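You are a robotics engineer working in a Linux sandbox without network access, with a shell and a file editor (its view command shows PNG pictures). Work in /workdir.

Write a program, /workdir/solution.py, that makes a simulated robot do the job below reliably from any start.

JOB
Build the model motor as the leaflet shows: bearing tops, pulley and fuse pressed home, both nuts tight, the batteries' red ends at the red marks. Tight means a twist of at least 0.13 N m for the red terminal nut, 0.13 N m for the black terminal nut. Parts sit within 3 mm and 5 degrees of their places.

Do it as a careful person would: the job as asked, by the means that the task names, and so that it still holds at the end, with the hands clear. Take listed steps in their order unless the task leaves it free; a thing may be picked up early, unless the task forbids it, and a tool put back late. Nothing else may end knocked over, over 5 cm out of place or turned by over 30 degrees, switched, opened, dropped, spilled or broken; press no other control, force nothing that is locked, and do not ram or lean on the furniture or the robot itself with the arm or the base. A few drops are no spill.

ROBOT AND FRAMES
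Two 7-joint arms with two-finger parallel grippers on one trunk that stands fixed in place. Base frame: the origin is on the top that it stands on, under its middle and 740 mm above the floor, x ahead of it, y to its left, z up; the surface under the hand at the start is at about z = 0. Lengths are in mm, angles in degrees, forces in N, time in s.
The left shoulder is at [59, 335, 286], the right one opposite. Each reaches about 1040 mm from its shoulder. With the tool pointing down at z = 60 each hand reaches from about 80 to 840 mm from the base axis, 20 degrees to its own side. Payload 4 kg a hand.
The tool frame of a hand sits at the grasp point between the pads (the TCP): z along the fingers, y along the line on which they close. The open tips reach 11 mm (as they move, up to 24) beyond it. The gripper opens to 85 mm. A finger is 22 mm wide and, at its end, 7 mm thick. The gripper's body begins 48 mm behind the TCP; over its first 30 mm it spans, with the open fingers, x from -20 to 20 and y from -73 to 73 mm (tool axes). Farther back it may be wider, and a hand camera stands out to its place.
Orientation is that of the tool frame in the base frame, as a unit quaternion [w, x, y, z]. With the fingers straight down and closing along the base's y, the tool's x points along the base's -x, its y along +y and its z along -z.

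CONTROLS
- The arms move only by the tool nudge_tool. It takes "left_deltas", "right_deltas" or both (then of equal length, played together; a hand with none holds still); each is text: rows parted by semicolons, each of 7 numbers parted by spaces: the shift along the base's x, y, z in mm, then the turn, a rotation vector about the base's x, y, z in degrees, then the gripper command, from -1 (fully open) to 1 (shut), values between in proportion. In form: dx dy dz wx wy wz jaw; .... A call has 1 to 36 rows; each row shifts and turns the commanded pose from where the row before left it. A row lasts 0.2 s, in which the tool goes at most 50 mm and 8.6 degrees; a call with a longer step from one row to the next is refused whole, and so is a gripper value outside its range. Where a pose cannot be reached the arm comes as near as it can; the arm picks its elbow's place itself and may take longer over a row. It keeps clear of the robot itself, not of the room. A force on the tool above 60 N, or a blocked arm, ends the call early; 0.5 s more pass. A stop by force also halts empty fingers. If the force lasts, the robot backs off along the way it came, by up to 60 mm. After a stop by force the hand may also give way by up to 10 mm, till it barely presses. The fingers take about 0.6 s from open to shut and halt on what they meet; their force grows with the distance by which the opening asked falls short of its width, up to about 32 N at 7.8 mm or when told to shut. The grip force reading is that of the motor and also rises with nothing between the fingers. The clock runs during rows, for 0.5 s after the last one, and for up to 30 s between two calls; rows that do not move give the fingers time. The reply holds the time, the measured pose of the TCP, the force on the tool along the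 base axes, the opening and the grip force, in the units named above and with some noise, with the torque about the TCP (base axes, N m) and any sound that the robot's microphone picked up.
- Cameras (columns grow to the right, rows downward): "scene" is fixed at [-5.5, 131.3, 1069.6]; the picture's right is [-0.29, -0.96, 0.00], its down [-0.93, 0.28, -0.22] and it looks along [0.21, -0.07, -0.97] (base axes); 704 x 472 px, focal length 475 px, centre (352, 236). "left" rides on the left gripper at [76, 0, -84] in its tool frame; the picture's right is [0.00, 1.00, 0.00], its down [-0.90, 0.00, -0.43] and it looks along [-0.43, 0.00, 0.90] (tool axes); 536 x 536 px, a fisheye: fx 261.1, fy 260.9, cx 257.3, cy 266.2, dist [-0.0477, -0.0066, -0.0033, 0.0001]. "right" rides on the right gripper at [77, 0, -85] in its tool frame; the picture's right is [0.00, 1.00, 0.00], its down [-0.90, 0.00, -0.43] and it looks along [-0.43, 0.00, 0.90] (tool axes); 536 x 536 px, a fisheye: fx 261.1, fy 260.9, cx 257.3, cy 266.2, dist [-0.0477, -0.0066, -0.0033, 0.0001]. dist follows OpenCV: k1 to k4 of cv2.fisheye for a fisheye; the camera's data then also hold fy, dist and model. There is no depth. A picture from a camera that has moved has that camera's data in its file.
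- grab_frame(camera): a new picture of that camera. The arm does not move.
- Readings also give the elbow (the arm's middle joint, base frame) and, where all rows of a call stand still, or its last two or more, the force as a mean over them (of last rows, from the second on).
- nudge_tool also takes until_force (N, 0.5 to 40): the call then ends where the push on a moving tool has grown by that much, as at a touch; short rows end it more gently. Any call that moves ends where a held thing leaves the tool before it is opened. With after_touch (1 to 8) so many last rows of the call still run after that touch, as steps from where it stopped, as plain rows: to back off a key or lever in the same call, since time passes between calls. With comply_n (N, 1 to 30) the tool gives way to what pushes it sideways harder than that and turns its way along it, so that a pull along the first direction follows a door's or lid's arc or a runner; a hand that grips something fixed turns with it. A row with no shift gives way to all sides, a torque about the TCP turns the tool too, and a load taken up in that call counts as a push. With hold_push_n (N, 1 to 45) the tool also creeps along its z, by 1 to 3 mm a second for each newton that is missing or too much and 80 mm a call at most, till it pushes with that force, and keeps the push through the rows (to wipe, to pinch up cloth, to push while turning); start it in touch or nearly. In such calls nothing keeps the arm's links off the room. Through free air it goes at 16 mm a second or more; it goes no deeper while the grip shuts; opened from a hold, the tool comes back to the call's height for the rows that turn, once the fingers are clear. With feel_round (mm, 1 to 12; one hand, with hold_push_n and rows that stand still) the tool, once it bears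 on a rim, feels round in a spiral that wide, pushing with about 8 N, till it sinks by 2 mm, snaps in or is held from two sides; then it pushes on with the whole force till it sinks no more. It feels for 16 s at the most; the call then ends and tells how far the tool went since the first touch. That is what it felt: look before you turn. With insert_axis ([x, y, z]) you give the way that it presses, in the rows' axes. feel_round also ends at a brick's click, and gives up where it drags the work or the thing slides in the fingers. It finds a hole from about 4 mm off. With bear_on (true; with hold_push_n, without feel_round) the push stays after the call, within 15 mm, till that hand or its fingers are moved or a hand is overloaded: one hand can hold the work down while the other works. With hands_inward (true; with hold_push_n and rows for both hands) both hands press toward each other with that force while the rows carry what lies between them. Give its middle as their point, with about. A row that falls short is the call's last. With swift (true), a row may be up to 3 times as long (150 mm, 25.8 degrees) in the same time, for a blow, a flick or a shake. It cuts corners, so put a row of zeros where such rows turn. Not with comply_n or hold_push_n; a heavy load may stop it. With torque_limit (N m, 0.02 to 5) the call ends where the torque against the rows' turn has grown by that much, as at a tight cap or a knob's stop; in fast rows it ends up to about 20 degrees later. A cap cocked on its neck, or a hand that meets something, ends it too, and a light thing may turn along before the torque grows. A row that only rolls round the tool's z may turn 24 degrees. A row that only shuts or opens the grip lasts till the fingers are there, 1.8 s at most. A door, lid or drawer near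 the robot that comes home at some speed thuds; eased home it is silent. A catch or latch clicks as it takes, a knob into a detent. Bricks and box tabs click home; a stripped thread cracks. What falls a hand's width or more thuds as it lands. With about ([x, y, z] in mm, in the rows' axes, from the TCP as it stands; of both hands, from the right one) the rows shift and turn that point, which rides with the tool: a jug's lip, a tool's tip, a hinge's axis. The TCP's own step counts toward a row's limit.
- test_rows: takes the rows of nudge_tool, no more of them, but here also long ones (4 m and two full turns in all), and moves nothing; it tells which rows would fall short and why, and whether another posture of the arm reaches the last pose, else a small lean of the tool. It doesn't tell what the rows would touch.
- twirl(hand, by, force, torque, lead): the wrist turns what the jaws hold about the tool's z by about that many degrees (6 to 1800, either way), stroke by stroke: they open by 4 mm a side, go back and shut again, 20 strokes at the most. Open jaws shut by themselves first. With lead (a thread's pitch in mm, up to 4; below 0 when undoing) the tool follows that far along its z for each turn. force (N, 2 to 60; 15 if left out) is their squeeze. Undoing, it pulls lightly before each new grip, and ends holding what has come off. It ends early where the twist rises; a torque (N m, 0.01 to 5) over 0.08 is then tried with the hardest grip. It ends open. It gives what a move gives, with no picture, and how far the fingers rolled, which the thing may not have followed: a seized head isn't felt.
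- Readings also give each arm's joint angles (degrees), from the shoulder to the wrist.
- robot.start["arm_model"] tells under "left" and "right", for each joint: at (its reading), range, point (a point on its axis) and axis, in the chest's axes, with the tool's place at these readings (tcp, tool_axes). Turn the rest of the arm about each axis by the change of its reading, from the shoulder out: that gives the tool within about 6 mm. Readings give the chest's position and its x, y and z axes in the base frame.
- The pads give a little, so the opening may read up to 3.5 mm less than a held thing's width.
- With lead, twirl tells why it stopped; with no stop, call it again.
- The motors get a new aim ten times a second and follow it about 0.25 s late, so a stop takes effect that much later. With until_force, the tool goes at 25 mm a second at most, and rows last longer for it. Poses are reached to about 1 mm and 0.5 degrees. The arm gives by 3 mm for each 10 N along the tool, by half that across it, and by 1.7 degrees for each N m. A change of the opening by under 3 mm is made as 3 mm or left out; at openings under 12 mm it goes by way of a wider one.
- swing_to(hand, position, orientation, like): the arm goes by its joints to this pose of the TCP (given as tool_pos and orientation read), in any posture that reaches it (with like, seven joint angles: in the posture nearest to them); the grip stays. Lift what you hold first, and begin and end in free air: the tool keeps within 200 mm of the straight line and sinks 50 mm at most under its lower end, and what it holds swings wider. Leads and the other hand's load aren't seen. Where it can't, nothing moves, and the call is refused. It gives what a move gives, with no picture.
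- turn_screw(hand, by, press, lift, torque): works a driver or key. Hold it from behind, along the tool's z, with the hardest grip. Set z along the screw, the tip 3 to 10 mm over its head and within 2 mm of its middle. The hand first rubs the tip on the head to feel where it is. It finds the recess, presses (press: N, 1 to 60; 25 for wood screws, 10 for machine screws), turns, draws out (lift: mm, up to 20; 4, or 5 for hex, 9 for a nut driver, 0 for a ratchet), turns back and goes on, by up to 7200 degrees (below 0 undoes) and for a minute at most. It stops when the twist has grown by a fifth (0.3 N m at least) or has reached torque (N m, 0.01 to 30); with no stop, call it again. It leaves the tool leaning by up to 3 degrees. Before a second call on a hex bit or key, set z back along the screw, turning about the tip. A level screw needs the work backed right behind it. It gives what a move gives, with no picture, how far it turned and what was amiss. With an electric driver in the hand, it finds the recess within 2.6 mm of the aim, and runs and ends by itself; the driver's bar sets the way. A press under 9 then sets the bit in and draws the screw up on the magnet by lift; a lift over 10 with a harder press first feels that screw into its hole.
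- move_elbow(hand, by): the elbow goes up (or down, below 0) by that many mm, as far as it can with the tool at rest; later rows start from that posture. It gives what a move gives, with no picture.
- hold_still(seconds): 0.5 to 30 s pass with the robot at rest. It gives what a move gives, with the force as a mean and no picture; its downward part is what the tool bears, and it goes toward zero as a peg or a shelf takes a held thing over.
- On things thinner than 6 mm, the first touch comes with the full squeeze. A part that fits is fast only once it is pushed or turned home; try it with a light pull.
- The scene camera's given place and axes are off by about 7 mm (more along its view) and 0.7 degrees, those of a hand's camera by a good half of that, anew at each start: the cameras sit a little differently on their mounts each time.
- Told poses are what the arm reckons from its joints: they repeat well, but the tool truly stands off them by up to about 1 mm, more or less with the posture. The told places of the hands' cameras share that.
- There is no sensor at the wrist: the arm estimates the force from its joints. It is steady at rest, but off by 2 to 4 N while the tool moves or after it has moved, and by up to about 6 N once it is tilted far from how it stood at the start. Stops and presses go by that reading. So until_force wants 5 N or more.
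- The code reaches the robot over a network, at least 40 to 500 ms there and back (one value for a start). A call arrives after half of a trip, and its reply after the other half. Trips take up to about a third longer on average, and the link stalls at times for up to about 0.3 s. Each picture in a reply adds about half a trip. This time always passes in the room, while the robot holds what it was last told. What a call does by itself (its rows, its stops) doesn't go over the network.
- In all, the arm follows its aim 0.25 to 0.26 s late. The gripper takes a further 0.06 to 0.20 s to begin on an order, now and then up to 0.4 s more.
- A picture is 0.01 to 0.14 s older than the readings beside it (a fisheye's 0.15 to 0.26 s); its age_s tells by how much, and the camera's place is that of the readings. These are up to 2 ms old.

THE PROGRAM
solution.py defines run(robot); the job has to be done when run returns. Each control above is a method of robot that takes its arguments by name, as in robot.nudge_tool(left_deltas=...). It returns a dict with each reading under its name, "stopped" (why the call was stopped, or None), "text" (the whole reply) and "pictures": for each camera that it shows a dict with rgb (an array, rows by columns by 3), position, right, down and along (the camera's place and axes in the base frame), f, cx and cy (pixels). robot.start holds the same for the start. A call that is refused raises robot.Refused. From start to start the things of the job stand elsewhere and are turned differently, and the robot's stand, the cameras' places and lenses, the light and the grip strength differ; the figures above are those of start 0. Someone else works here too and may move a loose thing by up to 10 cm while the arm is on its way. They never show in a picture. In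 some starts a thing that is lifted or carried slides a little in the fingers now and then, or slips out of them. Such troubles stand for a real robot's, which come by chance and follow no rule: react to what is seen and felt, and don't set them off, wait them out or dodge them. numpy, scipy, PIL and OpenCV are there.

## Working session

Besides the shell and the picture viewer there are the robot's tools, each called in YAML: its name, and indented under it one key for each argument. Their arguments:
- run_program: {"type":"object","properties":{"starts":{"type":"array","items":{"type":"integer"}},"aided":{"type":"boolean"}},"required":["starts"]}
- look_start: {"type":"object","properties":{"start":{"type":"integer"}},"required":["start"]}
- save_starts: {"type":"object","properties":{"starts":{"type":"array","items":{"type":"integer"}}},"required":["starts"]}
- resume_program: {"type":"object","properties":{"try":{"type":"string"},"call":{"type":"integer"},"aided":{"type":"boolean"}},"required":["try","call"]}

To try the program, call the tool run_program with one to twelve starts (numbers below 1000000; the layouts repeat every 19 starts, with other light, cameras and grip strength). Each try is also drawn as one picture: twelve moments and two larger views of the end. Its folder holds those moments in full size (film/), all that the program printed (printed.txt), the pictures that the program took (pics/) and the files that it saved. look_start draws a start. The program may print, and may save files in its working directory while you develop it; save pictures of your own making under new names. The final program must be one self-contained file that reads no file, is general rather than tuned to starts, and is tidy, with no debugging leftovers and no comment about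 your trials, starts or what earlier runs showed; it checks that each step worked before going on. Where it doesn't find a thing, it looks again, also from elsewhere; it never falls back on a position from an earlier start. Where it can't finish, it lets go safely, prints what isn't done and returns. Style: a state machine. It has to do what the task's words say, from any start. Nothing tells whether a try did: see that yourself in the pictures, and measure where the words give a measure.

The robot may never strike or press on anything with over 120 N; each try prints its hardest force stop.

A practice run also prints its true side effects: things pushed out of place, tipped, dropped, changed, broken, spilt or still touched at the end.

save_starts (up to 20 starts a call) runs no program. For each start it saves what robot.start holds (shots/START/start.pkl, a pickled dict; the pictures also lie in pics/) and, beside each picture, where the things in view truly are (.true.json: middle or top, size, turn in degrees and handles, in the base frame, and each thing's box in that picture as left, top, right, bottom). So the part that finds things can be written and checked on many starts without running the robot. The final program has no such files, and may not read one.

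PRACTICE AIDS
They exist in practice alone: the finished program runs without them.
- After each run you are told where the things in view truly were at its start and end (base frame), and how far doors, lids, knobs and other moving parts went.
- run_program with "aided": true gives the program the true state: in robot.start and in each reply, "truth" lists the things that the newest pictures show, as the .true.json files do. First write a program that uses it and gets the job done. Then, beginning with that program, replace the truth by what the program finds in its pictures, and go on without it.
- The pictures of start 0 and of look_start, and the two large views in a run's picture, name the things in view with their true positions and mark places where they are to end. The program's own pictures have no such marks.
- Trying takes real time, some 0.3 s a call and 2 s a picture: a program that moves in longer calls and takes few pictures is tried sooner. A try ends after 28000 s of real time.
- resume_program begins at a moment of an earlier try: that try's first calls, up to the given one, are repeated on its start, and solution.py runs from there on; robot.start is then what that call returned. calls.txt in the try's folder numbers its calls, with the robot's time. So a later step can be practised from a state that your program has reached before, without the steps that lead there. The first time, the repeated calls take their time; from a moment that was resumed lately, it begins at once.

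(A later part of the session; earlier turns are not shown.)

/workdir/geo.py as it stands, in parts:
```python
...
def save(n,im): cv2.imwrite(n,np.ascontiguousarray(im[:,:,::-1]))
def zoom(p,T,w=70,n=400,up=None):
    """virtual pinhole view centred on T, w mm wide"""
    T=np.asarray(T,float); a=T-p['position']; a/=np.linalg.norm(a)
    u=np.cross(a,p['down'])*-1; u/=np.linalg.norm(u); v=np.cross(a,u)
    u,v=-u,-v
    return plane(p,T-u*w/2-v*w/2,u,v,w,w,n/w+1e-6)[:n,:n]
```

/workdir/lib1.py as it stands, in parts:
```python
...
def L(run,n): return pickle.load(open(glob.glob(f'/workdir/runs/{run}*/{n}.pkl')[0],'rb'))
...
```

```bash
cd /workdir; cat src/c_shape.py src/d_view.py
```

```text
# ---------------------------------------------------------------------------
# Solid models: unions of boxes and cylinders, with their edges and skin
# ---------------------------------------------------------------------------

def ticks(low, high, spacing):
    count = max(1, int(round((high - low) / spacing)))
    return low + (np.arange(count) + 0.5) * (high - low) / count


class Box:
    """A box between the given x, y and z bounds; its upright edges may be rounded."""

    def __init__(self, x, y, z, colour, corner=0.0):
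        self.low, self.high = np.sort(np.array([x, y, z], float), axis=1).T
        self.colour, self.corner = colour, corner

    def contains(self, points, margin=0.0):
        inside = ((points > self.low - margin) & (points < self.high + margin)).all(-1)
        if self.corner:
            out = np.maximum(self.low + self.corner - points, points - self.high + self.corner)
            inside &= np.linalg.norm(np.maximum(out[..., :2], 0), axis=-1) < self.corner + margin
        return inside

    def edges(self, spacing):
        """Rows of (point, normal of one face, normal of the other)."""
        rows, eye, ends = [], np.eye(3), (self.low, self.high)
        for a in range(2 if self.corner else 3):
            b, c = (a + 1) % 3, (a + 2) % 3
            for i, j in np.ndindex(2, 2):
                for t in ticks(self.low[a] + self.corner, self.high[a] - self.corner, spacing):
                    rows.append([eye[a] * t + eye[b] * ends[i][b] + eye[c] * ends[j][c],
                                 eye[b] * (2 * i - 1), eye[c] * (2 * j - 1)])
        if self.corner:
            middle, half = (self.low + self.high) / 2, (self.high - self.low) / 2
            for angle in ticks(0, 2 * np.pi, np.pi / 4):
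                out = np.array([np.cos(angle), np.sin(angle), 0])
                point = middle + np.sign(out) * (half - self.corner) + out * self.corner
                rows += [[point + EZ * half * side, out, EZ * side] for side in (-1, 1)]
        return rows

    def skin(self, spacing):
        """Rows of (point, normal)."""
        rows, eye = [], np.eye(3)
        for a in range(3):
            b, c = (a + 1) % 3, (a + 2) % 3
            for u in ticks(self.low[b], self.high[b], spacing):
                for v in ticks(self.low[c], self.high[c], spacing):
                    rows += [[eye[a] * end[a] + eye[b] * u + eye[c] * v, eye[a] * side]
                             for end, side in ((self.low, -1), (self.high, 1))]
        return rows


class Cylinder:
    """A cylinder along the x, y or z axis (0, 1 or 2) through a point."""

    def __init__(self, axis, span, radius, colour, through=(0, 0, 0)):
        self.axis, self.radius, self.colour = axis, radius, colour
        self.across = [(axis + 1) % 3, (axis + 2) % 3]
        self.middle = np.array(through, float)
        self.middle[axis] = np.mean(span)
        half = np.full(3, float(radius))
        half[axis] = abs(span[1] - span[0]) / 2
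        self.low, self.high = self.middle - half, self.middle + half

    def contains(self, points):
        radial = np.linalg.norm((points - self.middle)[..., self.across], axis=-1)
        along = points[..., self.axis]
        return (radial < self.radius) & (along > self.low[self.axis]) & (along < self.high[self.axis])

    def spokes(self, radius, spacing):
        angles = ticks(0, 2 * np.pi, min(spacing / radius, 0.8))
        out = np.zeros((len(angles), 3))
        out[:, self.across] = np.column_stack([np.cos(angles), np.sin(angles)])
        return out

    def faces(self):
        axis = np.eye(3)[self.axis]
        return [(self.middle + axis * (self.high - self.middle) * side, axis * side) for side in (-1, 1)]

    def edges(self, spacing):
        return [[centre + out * self.radius, out, normal]
                for centre, normal in self.faces() for out in self.spokes(self.radius, spacing)]

    def skin(self, spacing):
        axis = np.eye(3)[self.axis]
        rows = [[self.middle + axis * (t - self.middle[self.axis]) + out * self.radius, out]
                for t in ticks(self.low[self.axis], self.high[self.axis], spacing)
                for out in self.spokes(self.radius, spacing)]
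        return rows + [[centre + out * radius, normal] for centre, normal in self.faces()
                       for radius in ticks(0, self.radius, spacing)
                       for out in self.spokes(radius, spacing)]

    def flanks(self, eye, spacing):
        """Points and normals on the two lines where sight from the eye grazes the cylinder."""
        axis = np.eye(3)[self.axis]
        toward = (eye - self.middle) * (1 - axis)
        cosine = min(self.radius / max(np.linalg.norm(toward), 1e-6), 1.0)
        toward = unit(toward)
        sideways = np.cross(axis, toward) * np.sqrt(1 - cosine ** 2)
        along = ticks(self.low[self.axis], self.high[self.axis], spacing) - self.middle[self.axis]
        normals = np.repeat([cosine * toward + sideways, cosine * toward - sideways], len(along), 0)
        return self.middle + np.tile(along, 2)[:, None] * axis + self.radius * normals, normals


def walls(centre, inner, thickness, z, colour):
    """The four walls round a rectangular pocket."""
    (x, y), a, b = centre, inner[0] / 2, inner[1] / 2
    t = thickness
    return ([Box((x + s * a, x + s * (a + t)), (y - b, y + b), z, colour) for s in (-1, 1)]
            + [Box((x - a - t, x + a + t), (y + s * b, y + s * (b + t)), z, colour) for s in (-1, 1)])


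def disc(centre, radius, normal, colour):
    """A round patch on a face: a printed dot or the mouth of a hole."""
    axis = int(np.argmax(np.abs(normal)))
    return Cylinder(axis, (centre[axis], centre[axis] + 0.04 * normal[axis]), radius, colour, centre)


class Shape:
    """A union of solids, with sample points on its edges and on its skin."""

    def __init__(self, solids, spacing=2.0):
        self.solids, self.spacing = solids, spacing
        self.colours = np.array([s.colour for s in solids])
        self.bounds = np.array([[s.low, s.high] for s in solids])
        self.low, self.high = self.bounds[:, 0].min(0), self.bounds[:, 1].max(0)
        self.middle = (self.low + self.high) / 2
        self.radius = float(np.linalg.norm(self.high - self.middle))
        self.sample_edges()
        self.sample_skin()

    def owner(self, points):
        """Index of the solid that holds each point, or -1."""
        found = np.full(points.shape[:-1], -1)
        for i, solid in enumerate(self.solids):
            found[solid.contains(points)] = i
        return found

    def sample_edges(self):
        """Keep the samples where the union has a crease or a change of colour."""
        rows = [s.edges(self.spacing) for s in self.solids]
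        index = np.repeat(np.arange(len(rows)), [len(r) for r in rows])
        point, first, second = np.array(sum(rows, [])).transpose(1, 0, 2)
        a, b, c = (self.owner(point + 0.1 * side) for side in (first - second, second - first, first + second))
        convex = (a < 0) & (b < 0) & (c < 0)
        concave = (c >= 0) & ((a < 0) != (b < 0))
        seam = (c < 0) & ((a < 0) != (b < 0)) & (self.colours[np.maximum(a, b)] != self.colours[index])
        free = (first + second) * (c < 0)[:, None] + (first - second) * ((a < 0) * 1 - (b < 0))[:, None]
        keep = convex | concave | seam
        self.edge, self.tangent, self.free = point[keep], np.cross(first, second)[keep], unit(free)[keep]

    def sample_skin(self):
        rows = [s.skin(1.5 * self.spacing) for s in self.solids]
        point, normal = np.array(sum(rows, [])).transpose(1, 0, 2)
        under = self.owner(point - 0.01 * normal)
        keep = (self.owner(point + 0.01 * normal) < 0) & (under >= 0)
        self.skin, self.skin_normal, self.skin_colour = point[keep], normal[keep], self.colours[under[keep]]

    def entries(self, eye, way, margin=0.0):
        """For rays eye + t * way: the t at which each enters each solid (inf if it does not),
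        and the axis of the flat face that it enters by (3 for a cylinder's side)."""
        way = np.where(np.abs(way) < 1e-9, 1e-9, way)
        near, far = [], []
        for k in range(3):
            a = (self.bounds[:, 0, k] - margin - eye[k]) / way[:, k, None]
            b = (self.bounds[:, 1, k] + margin - eye[k]) / way[:, k, None]
            near.append(np.minimum(a, b))
            far.append(np.maximum(a, b))
        enter = np.maximum(np.maximum(near[0], near[1]), near[2])
        leave = np.minimum(np.minimum(far[0], far[1]), far[2])
        face = np.where(enter == near[0], 0, np.where(enter == near[1], 1, 2))
        for i, s in enumerate(self.solids):
            if isinstance(s, Cylinder):
                start, flat = (eye - s.middle)[s.across], way[:, s.across]
                square = (flat ** 2).sum(1)
                nearest = -(flat @ start) / square
                half = np.sqrt(np.maximum(nearest ** 2 - (start @ start - (s.radius + margin) ** 2) / square, 0))
                face[nearest - half > enter[:, i], i] = 3
                enter[:, i] = np.maximum(enter[:, i], nearest - half)
                leave[:, i] = np.minimum(leave[:, i], nearest + half)
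            elif s.corner:
                inside = eye + way * (enter[:, i] + 0.3 * np.minimum(leave[:, i] - enter[:, i], 0.005))[:, None]
                middle = eye + way * ((enter[:, i] + leave[:, i]) / 2)[:, None]
                leave[~(s.contains(inside, margin) | s.contains(middle, margin)), i] = -1
        return np.where((enter < leave) & (leave > 0), enter, np.inf), face

    def hides(self, eye, points, margin=0.0):
        """Which points are hidden from the eye by this shape, grown by a margin."""
        return self.entries(eye, points - eye, margin)[0].min(1) < 1

    def cast(self, eye, points):
        """Colour and normal of the surface seen in the direction of each point ('' for none)."""
        way = points - eye
        enter, face = self.entries(eye, way)
        rows, first = np.arange(len(way)), enter.argmin(1)
        enter, face = enter[rows, first], face[rows, first]
        hit = np.isfinite(enter)
        normal = -np.sign(way) * np.vstack([np.eye(3), np.zeros(3)])[face]
        for i, s in enumerate(self.solids):
            side = hit & (first == i) & (face == 3)
            if side.any():
                normal[side] = unit((eye + enter[side, None] * way[side] - s.middle) * (np.arange(3) != s.axis))
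        return np.where(hit, self.colours[first], ""), normal

    def outline(self, eye):
        """The edge samples seen from the eye: points, tangents and directions across the edge."""
        point, free, tangent = [self.edge], [self.free], [self.tangent]
        for s in self.solids:
            if isinstance(s, Cylinder):
                flank, normal = s.flanks(eye, self.spacing)
                point.append(flank)
                free.append(normal)
                tangent.append(np.tile(np.eye(3)[s.axis], (len(flank), 1)))
        point, free, tangent = map(np.concatenate, (point, free, tangent))
        seen = ~self.hides(eye, point + 0.1 * free)
        point, free, tangent = point[seen], free[seen], tangent[seen]
        across = unit(np.cross(tangent, point - eye))
        return point, tangent, across * np.where((across * free).sum(1) < 0, -1.0, 1.0)[:, None]

    def distance(self, points):
        """Distance of points from the shape, negative inside."""
        best = np.full(len(points), np.inf)
        for s in self.solids:
            out = np.maximum(s.low - points, points - s.high)
            if isinstance(s, Cylinder):
                radial = np.linalg.norm((points - s.middle)[:, s.across], axis=1) - s.radius
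                out = np.column_stack([radial, out[:, s.axis]])
            best = np.minimum(best, np.linalg.norm(np.maximum(out, 0), axis=1) + np.minimum(out.max(1), 0))
        return best


# ---------------------------------------------------------------------------
# Pictures, and fitting a shape's pose to the edges in them
# ---------------------------------------------------------------------------

def sample(image, pixels):
    """Bilinear look-up of an image at an array of pixel positions."""
    flat = pixels.reshape(-1, 2).astype(np.float32)
    padded = np.resize(flat, (len(flat) // 256 + 1, 256, 2))
    values = cv2.remap(image, padded, None, cv2.INTER_LINEAR, borderMode=cv2.BORDER_REPLICATE)
    values = values.reshape(-1, *image.shape[2:])[:len(flat)]
    return values.reshape(*pixels.shape[:-1], *image.shape[2:])


class View:
    """One picture, with the camera's pose and the things that may block its sight."""

    def __init__(self, picture):
        self.image = np.asarray(picture["rgb"], np.float32)
        directions = np.column_stack([picture["right"], picture["down"], picture["along"]])
        self.told = pose(picture["position"], Rotation.from_matrix(directions).as_matrix())
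        self.camera = self.told
        self.focal = np.array([picture["f"], picture.get("fy", picture["f"])], float)
        self.centre = np.array([picture["cx"], picture["cy"]], float)
        self.fisheye = picture.get("model") == "fisheye"
        self.bend = np.append(np.array(picture.get("dist", np.zeros(4)), float)[::-1], 1.0)
        self.blockers = []
        self.bleed = 0.0

    @property
    def eye(self):
        return self.camera[:3, 3]

    def project(self, points):
        local = (np.asarray(points, float) - self.eye) @ self.camera[:3, :3]
        if not self.fisheye:
            return self.centre + self.focal * local[..., :2] / np.maximum(local[..., 2:], 1e-6)
        radius = np.maximum(np.hypot(local[..., :1], local[..., 1:2]), 1e-9)
        angle = np.minimum(np.arctan2(radius, local[..., 2:]), 1.5)
        return self.centre + self.focal * local[..., :2] * angle * np.polyval(self.bend, angle ** 2) / radius

    def rays(self, pixels):
        flat = (np.asarray(pixels, float) - self.centre) / self.focal
        if not self.fisheye:
            return unit(np.concatenate([flat, np.ones_like(flat[..., :1])], -1)) @ self.camera[:3, :3].T
        bent = np.maximum(np.linalg.norm(flat, axis=-1, keepdims=True), 1e-9)
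        angle = bent
        for _ in range(6):
            angle = np.minimum(bent / np.polyval(self.bend, angle ** 2), 1.5)
        return np.concatenate([flat * np.sin(angle) / bent, np.cos(angle)], -1) @ self.camera[:3, :3].T

    def at_height(self, pixels, z):
        rays = self.rays(pixels)
        return self.eye + rays * ((z - self.eye[2]) / np.minimum(rays[..., 2:], -1e-3))

    def in_picture(self, pixels, border=8):
        size = np.array(self.image.shape[1::-1])
        inside = ((pixels > border) & (pixels < size - 1 - border)).all(-1)
        if self.fisheye:
            inside &= np.linalg.norm(pixels - self.centre, axis=-1) < 0.49 * size[0] - 2 * border
        return inside

    def sees(self, points, others=()):
        """Which points are in the picture and not behind a blocker or one of the others."""
        seen = self.in_picture(self.project(points))
        for shape, frame, margin in [*self.blockers, *others]:
            if seen.any():
                back = inverse(frame)
                seen[seen] = ~shape.hides(apply(back, self.eye), apply(back, points[seen]), margin)
        return seen


def find_edges(image, pixels, normals, expected, reach):
    """Look along each normal for the nearest strong change in the expected direction of colour.

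    Gives its offset in pixels and its strength."""
    steps = np.arange(-reach - 1.5, reach + 1.6, 0.5)
    along = np.column_stack([-normals[:, 1], normals[:, 0]])
    line = pixels[:, None] + steps[:, None] * normals[:, None]
    profile = sum(sample(image, line + k * along[:, None]) for k in (-1, 0, 1)) / 3
    profile = (profile.reshape(len(pixels), len(steps), -1) * expected[:, None]).sum(2)
    slope = np.maximum(profile[:, 4:] + profile[:, 3:-1] - profile[:, 1:-3] - profile[:, :-4], 0) / 3
    before, here, after = slope[:, :-2], slope[:, 1:-1], slope[:, 2:]
    offsets = steps[3:-3]
    merit = np.where((here >= before) & (here > after), np.sqrt(here), 0) / (1 + (offsets / reach) ** 2)
    rows, best = np.arange(len(pixels)), merit.argmax(1)
    before, here, after = before[rows, best], here[rows, best], after[rows, best]
    fine = 0.25 * (before - after) / np.minimum(before - 2 * here + after, -1e-6)
    return offsets[best] + np.clip(fine, -0.5, 0.5), np.where(merit[rows, best] > 0, here, 0)


def shade(normals, frame):
    """Rough brightness of faces that are lit from above."""
    return 0.58 + 0.42 * np.maximum(normals @ frame[2, :3], -0.3)


class Contour:
    """The edges of a shape that one view should show at about a given pose."""

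    def __init__(self, shape, frame, view, others=()):
        eye = apply(inverse(frame), view.eye)
        point, tangent, across = shape.outline(eye)
        keep = view.sees(apply(frame, point + 0.6 * across), others)
        self.view, self.point, self.tangent, self.across = view, point[keep], tangent[keep], across[keep]
        self.sides = [shape.cast(eye, self.point + s * self.across) for s in (-0.3, 0.3)]
        facing = (unit(eye - shape.skin) * shape.skin_normal).sum(1) > 0.2
        facing[facing] = ~shape.hides(eye, (shape.skin + 0.1 * shape.skin_normal)[facing])
        facing[facing] = view.sees(apply(frame, shape.skin[facing]), others)
        self.skin, self.skin_normal, self.skin_colour = (
            v[facing] for v in (shape.skin, shape.skin_normal, shape.skin_colour))

    def place(self, frame):
        """Points in space, their pixels, the normals in the picture, and the pixels that each
        point moves along its normal for a shift along x, y and z."""
        points = apply(frame, self.point)
        pixels = self.view.project(points)
        rates = (self.view.project(points[:, None] + 0.1 * np.eye(3)) - pixels[:, None]) / 0.1
        along, across = (np.einsum("nk,nkp->np", v @ frame[:3, :3].T, rates) for v in (self.tangent, self.across))
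        normals = unit(np.column_stack([-along[:, 1], along[:, 0]]))
        normals *= np.where((normals * across).sum(1) < 0, -1.0, 1.0)[:, None]
        return points, pixels, normals, np.einsum("nkp,np->nk", rates, normals)

    def contrast(self, frame, pixels, normals, reach):
        """The change of colour to be expected across each edge.

        Matt faces take the colour that the picture shows for their material, shaded by their
        slope; background and shiny faces are read from the picture beside the edge."""
        image = self.view.image
        seen = sample(image, self.view.project(apply(frame, self.skin))) / shade(self.skin_normal, frame)[:, None]
        tones = []
        for sign, (colour, normal) in zip((-1, 1), self.sides):
            tone = sample(image, pixels + sign * (1 + reach) * normals)
            for name in set(self.skin_colour) - SHINY:
                material = np.median(seen[self.skin_colour == name], axis=0)
                tone[colour == name] = material * shade(normal[colour == name], frame)[:, None]
            tones.append(tone)
        return tones[1] - tones[0]

    def measure(self, frame, reach):
        """For each edge sample: its place, its rate in pixels per mm, its offset and its weight."""
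        points, pixels, normals, rates = self.place(frame)
        contrast = self.contrast(frame, pixels, normals, reach)
        offsets, strength = find_edges(self.view.image, pixels, normals, unit(contrast), reach)
        expected = np.clip(np.linalg.norm(contrast, axis=1) / 30 - 0.3, 0, 1)
        return points, rates, offsets, expected * np.clip(strength / 20 - 0.15, 0, 1), expected


SHINY = {"metal", "hole"}
```

```bash
cd /workdir; cat geo.py lib0.py lib1.py dimfit.py exp.py tmp/basefit.py tmp/an1.py
```

```text
import numpy as np, cv2, pickle, json
def project(p, P):
    P=np.asarray(P,float); d=P-p['position']
    x=d@p['right']; y=d@p['down']; z=d@p['along']
    if p.get('model')=='fisheye':
        r=np.hypot(x,y); th=np.arctan2(r,z); k=p['dist']; t2=th*th
        td=th*(1+t2*(k[0]+t2*(k[1]+t2*(k[2]+t2*k[3])))); s=td/np.maximum(r,1e-9)
        return np.stack([p['cx']+p['f']*x*s,p['cy']+p['fy']*y*s],-1)
    return np.stack([p['cx']+p['f']*x/z,p['cy']+p['f']*y/z],-1)
def ray(p,uv):
    uv=np.asarray(uv,float)
    x=(uv[...,0]-p['cx'])/p['f']; y=(uv[...,1]-p['cy'])/p.get('fy',p['f'])
    if p.get('model')=='fisheye':
        td=np.hypot(x,y); th=td.copy(); k=p['dist']
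        for _ in range(8):
            t2=th*th; th=td/(1+t2*(k[0]+t2*(k[1]+t2*(k[2]+t2*k[3]))))
        s=np.sin(th)/np.maximum(td,1e-9); v=np.stack([x*s,y*s,np.cos(th)],-1)
    else:
        v=np.stack([x,y,np.ones_like(x)],-1); v/=np.linalg.norm(v,axis=-1,keepdims=True)
    return v@np.array([p['right'],p['down'],p['along']])
def onz(p,uv,z):
    r=ray(p,uv); t=(z-p['position'][2])/r[...,2]
    return p['position']+r*t[...,None]
def tri(obs):
    A=np.zeros((3,3));b=np.zeros(3)
    for p,uv in obs:
        r=ray(p,uv);M=np.eye(3)-np.outer(r,r);A+=M;b+=M@p['position']
    return np.linalg.solve(A,b)
def start(s): return pickle.load(open(f'/workdir/shots/{s}/start.pkl','rb'))
def loadpic(path):
    p=json.load(open(path.replace('.png','.json')))
    for k in ('position','right','down','along','dist'):
        if k in p: p[k]=np.array(p[k],float)
    p['rgb']=cv2.imread(path)[:,:,::-1].copy()
    return p
def plane(p,o,u,v,w,h,s):
    a,b=np.meshgrid(np.arange(int(w*s))/s,np.arange(int(h*s))/s)
    P=np.asarray(o,float)+a[...,None]*np.asarray(u,float)+b[...,None]*np.asarray(v,float)
    uv=project(p,P).astype(np.float32)
    return cv2.remap(p['rgb'],uv[...,0],uv[...,1],cv2.INTER_CUBIC)
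def save(n,im): cv2.imwrite(n,np.ascontiguousarray(im[:,:,::-1]))
def zoom(p,T,w=70,n=400,up=None):
    """virtual pinhole view centred on T, w mm wide"""
    T=np.asarray(T,float); a=T-p['position']; a/=np.linalg.norm(a)
    u=np.cross(a,p['down'])*-1; u/=np.linalg.norm(u); v=np.cross(a,u)
    u,v=-u,-v
    return plane(p,T-u*w/2-v*w/2,u,v,w,w,n/w+1e-6)[:n,:n]
exec(open('/workdir/src/a_geom.py').read()); exec(open('/workdir/src/b_kin.py').read())
import pickle,time
np.set_printoptions(precision=2,suppress=True,linewidth=170)
def kins(st):
    chest=pose(st['chest position'],Rotation.from_matrix(np.array(st['chest axes']).T).as_matrix())
    return {h:Kinematics(st['arm_model'][h],chest) for h in ('left','right')}
def toolpose(r,h):
    q=r[h+'_orientation']; return pose(r[h+'_tool_pos'],Rotation.from_quat([*q[1:],q[0]]).as_matrix())
def quat(T):
    q=Rotation.from_matrix(T[:3,:3]).as_quat(); return [float(q[3]),*map(float,q[:3])]
for f in ('a_geom','b_kin','c_shape'): exec(open(f'/workdir/src/{f}.py').read())
import pickle,time,geo,glob
from lib0 import kins,toolpose,quat
from scipy.optimize import least_squares
from scipy.ndimage import map_coordinates
def L(run,n): return pickle.load(open(glob.glob(f'/workdir/runs/{run}*/{n}.pkl')[0],'rb'))
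def campose(p): return pose(p['position'],Rotation.from_matrix(np.array([p['right'],p['down'],p['along']]).T).as_matrix())
def withpose(p,C):
    q=dict(p); q['position']=C[:3,3]; q['right'],q['down'],q['along']=C[:3,:3].T; return q
def overlay(p,items,T,w,n=600):
    """zoomed view around T with outlines of (shape,pose) items"""
    T=np.asarray(T,float); a=unit(T-p['position']); u=unit(np.cross(p['down'],a)); v=np.cross(a,u); u,v=-u,-v
    im=geo.plane(p,T-u*w/2-v*w/2,u,v,w,w,n/w+1e-6)[:n,:n].copy(); D=np.linalg.norm(T-p['position'])
    for sh,X in items:
        P,t,o=sh.outline(apply(inverse(X),p['position'])); g=np.zeros(len(P)); P=apply(X,P)-p['position']
        P=P*(D/(P@a))[:,None]+p['position']-T
        for x,y,gg in zip(P@u*n/w+n/2,P@v*n/w+n/2,g):
            cv2.circle(im,(int(x*16),int(y*16)),18,(255,255,0) if gg else (0,255,0),-1,cv2.LINE_AA,4)
    return im
from lib1 import *
exec(open('/workdir/src/d_view.py').read())
def measure(shape,X,view,reach,others=(),c=None):
    c=c or Contour(shape,X,view,others)
    if len(c.point)==0: return None
    P,rate,off,w,ex=c.measure(X,reach)
    _,pix,n,_=c.place(X); sg=np.tanh(unit(c.contrast(X,pix,n,reach)).sum(1)*2)
    return dict(c=c,P=P,rate=rate,off=off,w=w,sg=sg)
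def pnp(shape,X,view,reaches=(6,4,3,2,2,2),others=()):
    c=Contour(shape,X,view,others)
    for r in reaches:
        m=measure(shape,X,view,r,others,c); ctr=apply(X,shape.middle)
        J=np.hstack([m['rate'],np.cross(m['P']-ctr,m['rate']),m['sg'][:,None]]); d=np.zeros(7)
        for it in range(6):
            e=m['off']-J@d; w=m['w']/(1+(e/(0.25*r))**2)
            d=np.linalg.solve(J.T@(J*w[:,None])+1e-3*np.eye(7),J.T@(w*m['off']))
        X=pose(ctr)@twist(d[:6])@pose(-ctr)@X
    return X,d[6],np.median(np.abs(e[m['w']>0.5])),(m['w']>0.5).sum()
def dimstep(make,par,free,obs,reach,posefree=True):
    """obs: list of (view,X,others). Linearises the edges in the parameters by nearest-sample matching."""
    from scipy.spatial import cKDTree
    sh=make(par); alts=[make({**par,k:par[k]+0.02}) for k in free]
    H=np.zeros((len(free),)*2); g=np.zeros(len(free)); data=[]
    for view,X,others in obs:
        m=measure(sh,X,view,reach,others)
        if m is None: continue
        cols=[]
        for a in alts:
            p2,t2=alledges(a,apply(inverse(X),view.eye)); dd,ii=cKDTree(np.hstack([p2,np.abs(t2)])).query(np.hstack([m['c'].point,np.abs(m['c'].tangent)]))
            dv=p2[ii]-m['c'].point; dv-=m['c'].tangent*(dv*m['c'].tangent).sum(1)[:,None]
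            dv[np.linalg.norm(dv,axis=1)>0.06]=0
            cols.append(((dv@X[:3,:3].T)*m['rate']).sum(1)/0.02)
        data.append((np.array(cols).T,m))
    J=np.vstack([np.hstack([a,m['sg'][:,None]]) for a,m in data]); off=np.concatenate([m['off'] for a,m in data]); w0=np.concatenate([m['w'] for a,m in data])
    d=np.zeros(J.shape[1])
    for it in range(8):
        e=off-J@d; w=w0/(1+(e/(0.25*reach))**2); H=J.T@(J*w[:,None])+3*np.eye(len(d))
        d=np.linalg.solve(H,J.T@(w*off))
    return {**par,**{k:par[k]+v for k,v in zip(free,d)}},d[-1],np.median(np.abs(e[w0>0.5]))

def alledges(a,eye):
    P=[a.edge];T=[a.tangent]
    for s in a.solids:
        if isinstance(s,Cylinder):
            f,_=s.flanks(eye,a.spacing);P.append(f);T.append(np.tile(np.eye(3)[s.axis],(len(f),1)))
    return np.vstack(P),np.vstack(T)
from lib1 import *
class E:
    def __init__(s,robot):
        s.r=robot; s.last=robot.start; s.K=kins(robot.start) if 'arm_model' in robot.start else kins(geo.start(17)); s.jaw={'left':-1,'right':-1}; s.f=open('log.txt','w')
    def log(s,*a): print(*a,file=s.f,flush=True)
    def T(s,h): return toolpose(s.last,h)
    def q(s,h): return np.array(s.last[h+'_joint angles'])
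    def swing(s,h,T,sw=(0,15,-15,30,-30)):
        Q=s.K[h].postures([T]*len(sw),sw); ok=[q for q in Q if np.isfinite(q).all() and s.K[h].slack(q).min()>1]
        if not ok: s.log('no ik',h,T[:3,3],Q[0]); return False
        try: s.last=s.r.swing_to(hand=h,position=[float(v) for v in T[:3,3]],orientation=quat(T),like=[float(v) for v in ok[0]])
        except s.r.Refused as e: s.log('refused',e,s.q(h),ok[0]); return False
        if s.last['stopped']: s.log('STOP',s.last['stopped'])
        return True
    def rows(s,h,rows,**k):
        txt='; '.join(' '.join('%.3f'%v for v in list(r)+[0]*(6-len(r))+[s.jaw[h]]) for r in rows)
        s.last=s.r.nudge_tool(**{h+'_deltas':txt},**k); return s.last
    def line(s,h,T,step=30,**k):
        T0=s.T(h); d=np.r_[T[:3,3]-T0[:3,3],rotvec(T[:3,:3]@T0[:3,:3].T)]; n=int(max(np.linalg.norm(d[:3])/step,np.linalg.norm(d[3:])/8))+1
        return s.rows(h,[d/n]*n,**k)
    def grip(s,h,w):
        s.jaw[h]=float(np.clip(1-w/42.5,-1,1)); return s.rows(h,[[0,0,0]])
    def snap(s,h,name):
        s.last=s.r.hold_still(seconds=0.5); p=s.r.grab_frame(camera=h)['pictures'][h]
        p['hand']=h;p['T']=s.T(h);p['j']=s.q(h);p['r']={k:v for k,v in s.last.items() if k not in('pictures','text')}
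        pickle.dump(p,open(name+'.pkl','wb')); return p
CAM=np.array([76.7,0,-85.3])
def viewpose(T,psi,ang,camz,lean=0):
    R=downward(psi,lean); cam=np.array([T[0],T[1],camz])-turn(EZ,psi)@np.array([np.tan(np.radians(ang))*(camz-T[2]),0,0])
    return pose(cam-R@CAM,R)
import sys; sys.path.insert(0,'/workdir')
from dimfit import *
par=dict(top=11,L=108,W=75,cr=8,ay=26,yx=-23.3,ya=41.5,yb=78.5,yt=2.5,yh=4,p1=-62.5,p2=61.5,pa=11,pb=25,pt=2.5,ph=9,sx=32,s1=62.5,s2=-10.5,sa=17.5,st=2,sh=3,sr=2.5,stop=67,
  b1=-68.2,b2=-6,by=-52.5,ba=54,bb=28,bt=3,bh=9,fx=56,fy=-52.4,fa=16,fb=4,ft=2.5,fh=8,dx=52,dr=5)
def make(p):
    g=type('P',(),p); t=g.top
    S=[Box((-g.L,g.L),(-g.W,g.W),(0,t),'cream',g.cr)]
    S+=walls((g.yx,g.ay),(g.ya,g.yb),g.yt,(t,t+g.yh),'cream')
    for x in (g.p1,g.p2): S+=walls((x,g.ay),(g.pa,g.pb),g.pt,(t,t+g.ph),'cream')
    for y in (g.s1,g.s2): S+=walls((g.sx,y),(g.sa,g.sa),g.st,(t,t+g.sh),'cream')+[Cylinder(2,(t,g.stop),g.sr,'metal',(g.sx,y,0))]
    for x in (g.b1,g.b2): S+=walls((x,g.by),(g.ba,g.bb),g.bt,(t,t+g.bh),'dark')
    S+=walls((g.fx,g.fy),(g.fa,g.fb),g.ft,(t,t+g.fh),'dark')
    return Shape(S+[disc((g.dx,g.s1,t),g.dr,EZ,'red'),disc((g.dx,g.s2,t),g.dr,EZ,'black')])
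if __name__=='__main__':
    names=[f'baseL{i}' for i in range(7)]+[f'baseLt{i}' for i in range(4)]+['baseLo0','baseLo1','baseR0']
    pics=[L('005',n) for n in names]; V=[View(p) for p in pics]
    Xs=[pose([218,10,0],turn(EZ,4))]*11+[pose([226,-7,0],turn(EZ,-4))]*3
    for it,reach in enumerate((3,2.5,2,2,2,1.5)):
        sh=make(par); out=[pnp(sh,X,v,(10,8,6,4,3,2) if it==0 else (2,2)) for X,v in zip(Xs,V)]; Xs=[o[0] for o in out]
        par,b,res=dimstep(make,par,[k for k in par if k not in('L','W','cr')],[(v,X,()) for v,X in zip(V,Xs)],reach)
        print(it,b,res)
    print({k:round(float(v),2) for k,v in par.items()})
    for n,o in zip(names,out): print(n,o[0][:3,3],rotvec(o[0][:3,:3]),np.round(o[1:],2))
    sh=make(par)
    geo.save('tmp/a.jpg',np.hstack([overlay(pics[i],[(sh,Xs[i])],apply(Xs[i],[10,0,10]),220,900) for i in (2,12)]))
    pickle.dump((par,names,Xs),open('tmp/basefit.pkl','wb'))
import sys; sys.path.insert(0,'/workdir'); sys.path.insert(0,'/workdir/tmp')
from basefit import *
par=dict(top=14,L=107.5,W=74.5,cr=8,ay=26,yx=-24,ya=41,yb=78,yt=2.4,yh=4,p1=-62,p2=62,pa=10.8,pb=24.8,pt=2.7,ph=9,sx=32,s1=62,s2=-10,sa=17,st=2.4,sh=4,sr=2.2,stop=67,
  b1=-68,b2=-6,by=-52,ba=52.4,bb=28,bt=2.4,bh=8.6,fx=56,fy=-52,fa=15.6,fb=4.2,ft=2.5,fh=7.7,dx=52,dr=4.8)
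sh=make(par); X0=pose([218,10,0],turn(EZ,4))
if __name__=='__main__':
  ref=None
  for n in [f'sm{i}' for i in range(13)]+[f'sd{i}' for i in range(9)]:
    p=L('008',n); v=View(p); X,b,res,k=pnp(sh,X0,v,(10,8,6,4,3,2)); X,b,res,k=pnp(sh,X,v,(2,2,2))
    c=apply(X0,[0,0,14]); vis=apply(inverse(v.camera)@X,[0,0,14])
    if ref is None: ref=(v.eye.copy(),p['T'][:3,3],vis,v.camera[:3,:3],apply(X,[0,0,14]))
    print(n,'tcp',p['T'][:3,3]-ref[1],'cam',v.eye-ref[0],'seen',-ref[3]@(vis-ref[2]),'base',apply(X,[0,0,14])-ref[4],p['j'])
```

View /workdir/start0/pics/000_scene.png

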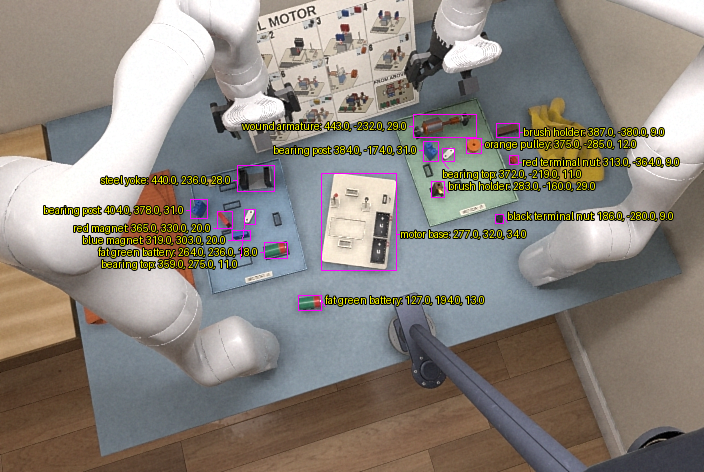

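View /workdir/tmp/leaf135.png

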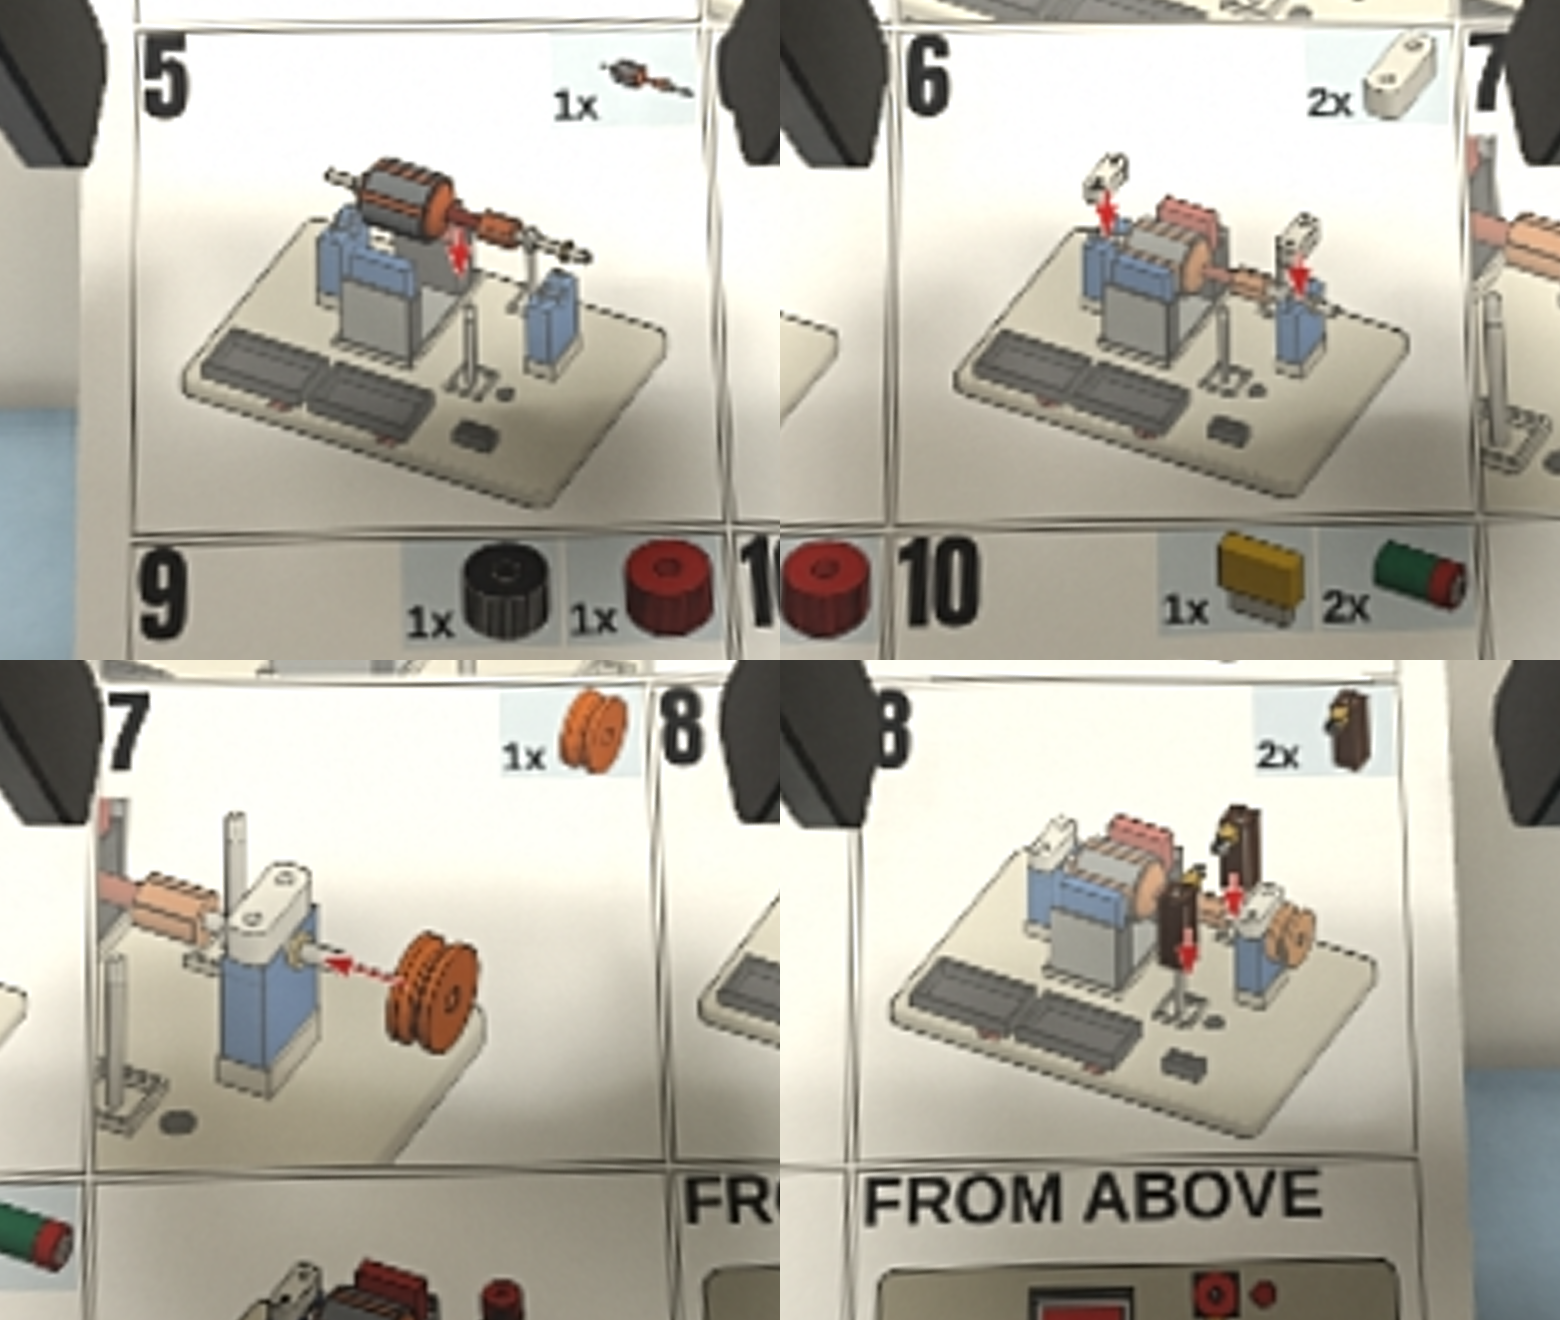

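```bash
cd /workdir; ls runs/005_start17 | tr '\n' ' '; echo; python3 -c "
import json
d=json.load(open('shots/0/pics/'+[f for f in __import__('os').listdir('shots/0/pics') if 'scene' in f and 'true' in f][0]))
print(json.dumps(d)[:6000])"
```

```text
arm0.pkl arm1.pkl arm2.pkl arm3.pkl baseL0.pkl baseL1.pkl baseL2.pkl baseL3.pkl baseL4.pkl baseL5.pkl baseL6.pkl baseLo0.pkl baseLo1.pkl baseLt0.pkl baseLt1.pkl baseLt2.pkl baseLt3.pkl baseR0.pkl baseR1.pkl baseR2.pkl baseR3.pkl baseR4.pkl bat0.pkl bat1.pkl bat2.pkl bat3.pkl bluem0.pkl bluem1.pkl bluem2.pkl bluem3.pkl calls.txt film film.png fuse0.pkl fuse1.pkl fuse2.pkl fuse3.pkl hold0.pkl hold1.pkl hold2.pkl hold3.pkl lpost0.pkl lpost1.pkl lpost2.pkl lpost3.pkl pics post0.pkl post1.pkl post2.pkl post3.pkl printed.txt pul0.pkl pul1.pkl pul2.pkl pul3.pkl redm0.pkl redm1.pkl redm2.pkl redm3.pkl rnut0.pkl rnut1.pkl rnut2.pkl rnut3.pkl solution.py top0.pkl top1.pkl top2.pkl top3.pkl yoke0.pkl yoke1.pkl yoke2.pkl yoke3.pkl 
{"time_s": 0.0, "things": [{"name": "motor base", "centre": [277.0, 32.0, 34.0], "size": [216.0, 150.0, 67.0], "yaw": -24.0, "tilt": 0, "foot_top_z": [0.0, 67.0], "box": [321, 173, 396, 270]}, {"name": "steel yoke", "centre": [440.0, 236.0, 28.0], "size": [40.0, 77.0, 45.0], "yaw": 170.0, "tilt": 0, "foot_top_z": [5.0, 50.0], "box": [237, 165, 274, 191]}, {"name": "red magnet", "centre": [365.0, 330.0, 20.0], "size": [34.0, 10.0, 30.0], "yaw": -158.0, "tilt": 0, "foot_top_z": [5.0, 35.0], "box": [217, 211, 232, 228]}, {"name": "blue magnet", "centre": [319.0, 303.0, 20.0], "size": [34.0, 10.0, 30.0], "yaw": -94.0, "tilt": 0, "foot_top_z": [5.0, 35.0], "box": [232, 230, 250, 240]}, {"name": "bearing post", "centre": [404.0, 378.0, 31.0], "size": [14.0, 32.0, 53.0], "yaw": 50.0, "tilt": 0, "foot_top_z": [5.0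, 58.0], "box": [190, 199, 207, 218]}, {"name": "bearing post", "centre": [384.0, -174.0, 31.0], "size": [14.0, 32.0, 53.0], "yaw": 109.0, "tilt": 0, "foot_top_z": [5.0, 58.0], "box": [423, 141, 438, 161]}, {"name": "wound armature", "centre": [443.0, -232.0, 29.0], "size": [38.0, 38.0, 158.0], "yaw": -98.0, "tilt": 90, "foot_top_z": [10.0, 48.0], "box": [413, 114, 476, 137]}, {"name": "brush holder", "centre": [283.0, -160.0, 29.0], "size": [16.0, 35.0, 48.0], "yaw": -90.0, "tilt": 0, "foot_top_z": [5.0, 53.0], "box": [431, 181, 444, 197]}, {"name": "brush holder", "centre": [387.0, -380.0, 9.0], "size": [16.0, 35.0, 48.0], "yaw": -9.0, "tilt": 65, "foot_top_z": [-17.0, 35.0], "box": [496, 123, 519, 137]}, {"name": "fat green battery", "centre": [127.0, 194.0, 13.0], "size": [50.0, 26.0, 26.0], "yaw": -99.0, "tilt": 0, "foot_top_z": [0.0, 26.0], "box": [298, 295, 321, 310]}, {"name": "fat green battery", "centre": [264.0, 236.0, 18.0], "size": [50.0, 26.0, 26.0], "yaw": -92.0, "tilt": 0, "foot_top_z": [5.0, 31.0], "box": [264, 242, 287, 258]}, {"name": "bearing top", "centre": [359.0, 275.0, 11.0], "size": [13.0, 32.0, 12.0], "yaw": 49.0, "tilt": 0, "foot_top_z": [5.0, 17.0], "box": [244, 209, 255, 224]}, {"name": "bearing top", "centre": [372.0, -219.0, 11.0], "size": [13.0, 32.0, 12.0], "yaw": -152.0, "tilt": 0, "foot_top_z": [5.0, 17.0], "box": [442, 148, 454, 161]}, {"name": "orange pulley", "centre": [375.0, -285.0, 12.0], "size": [31.0, 33.0, 13.0], "yaw": -90.0, "tilt": 0, "foot_top_z": [5.0, 18.0], "box": [466, 138, 481, 153]}, {"name": "red terminal nut", "centre": [313.0, -364.0, 9.0], "size": [18.0, 19.0, 14.0], "yaw": 9.0, "tilt": 90, "foot_top_z": [-4.0, 22.0], "box": [509, 155, 518, 164]}, {"name": "black terminal nut", "centre": [186.0, -280.0, 9.0], "size":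 [18.0, 19.0, 14.0], "yaw": -27.0, "tilt": 90, "foot_top_z": [-4.0, 22.0], "box": [495, 214, 503, 223]}]}
```

```bash
cd /workdir; cat > tmp/z1.py <<'E'
import sys; sys.path.insert(0,'/workdir')
from dimfit import *
C=dict(yoke=([383,178,28],110),redm=([400,221,20],60),post=([242,331,31],75),lpost=([314,-112,16],75),top=([254,174,11],50),fuse=([385,290,8],40),bat=([191,175,18],70),arm=([393,-282,29],180),hold=([234,-265,29],75),pul=([311,-367,12],50),rnut=([286,-325,12],35))
rows=[]
for n in sys.argv[1:]:
    rows.append(np.hstack([geo.zoom(L('005',f'{n}{i}'),*C[n],n=450) for i in range(4)]))
geo.save('tmp/a.jpg',np.vstack(rows))
E
python3 tmp/z1.py yoke post lpost top
```

```text
(no output)
```

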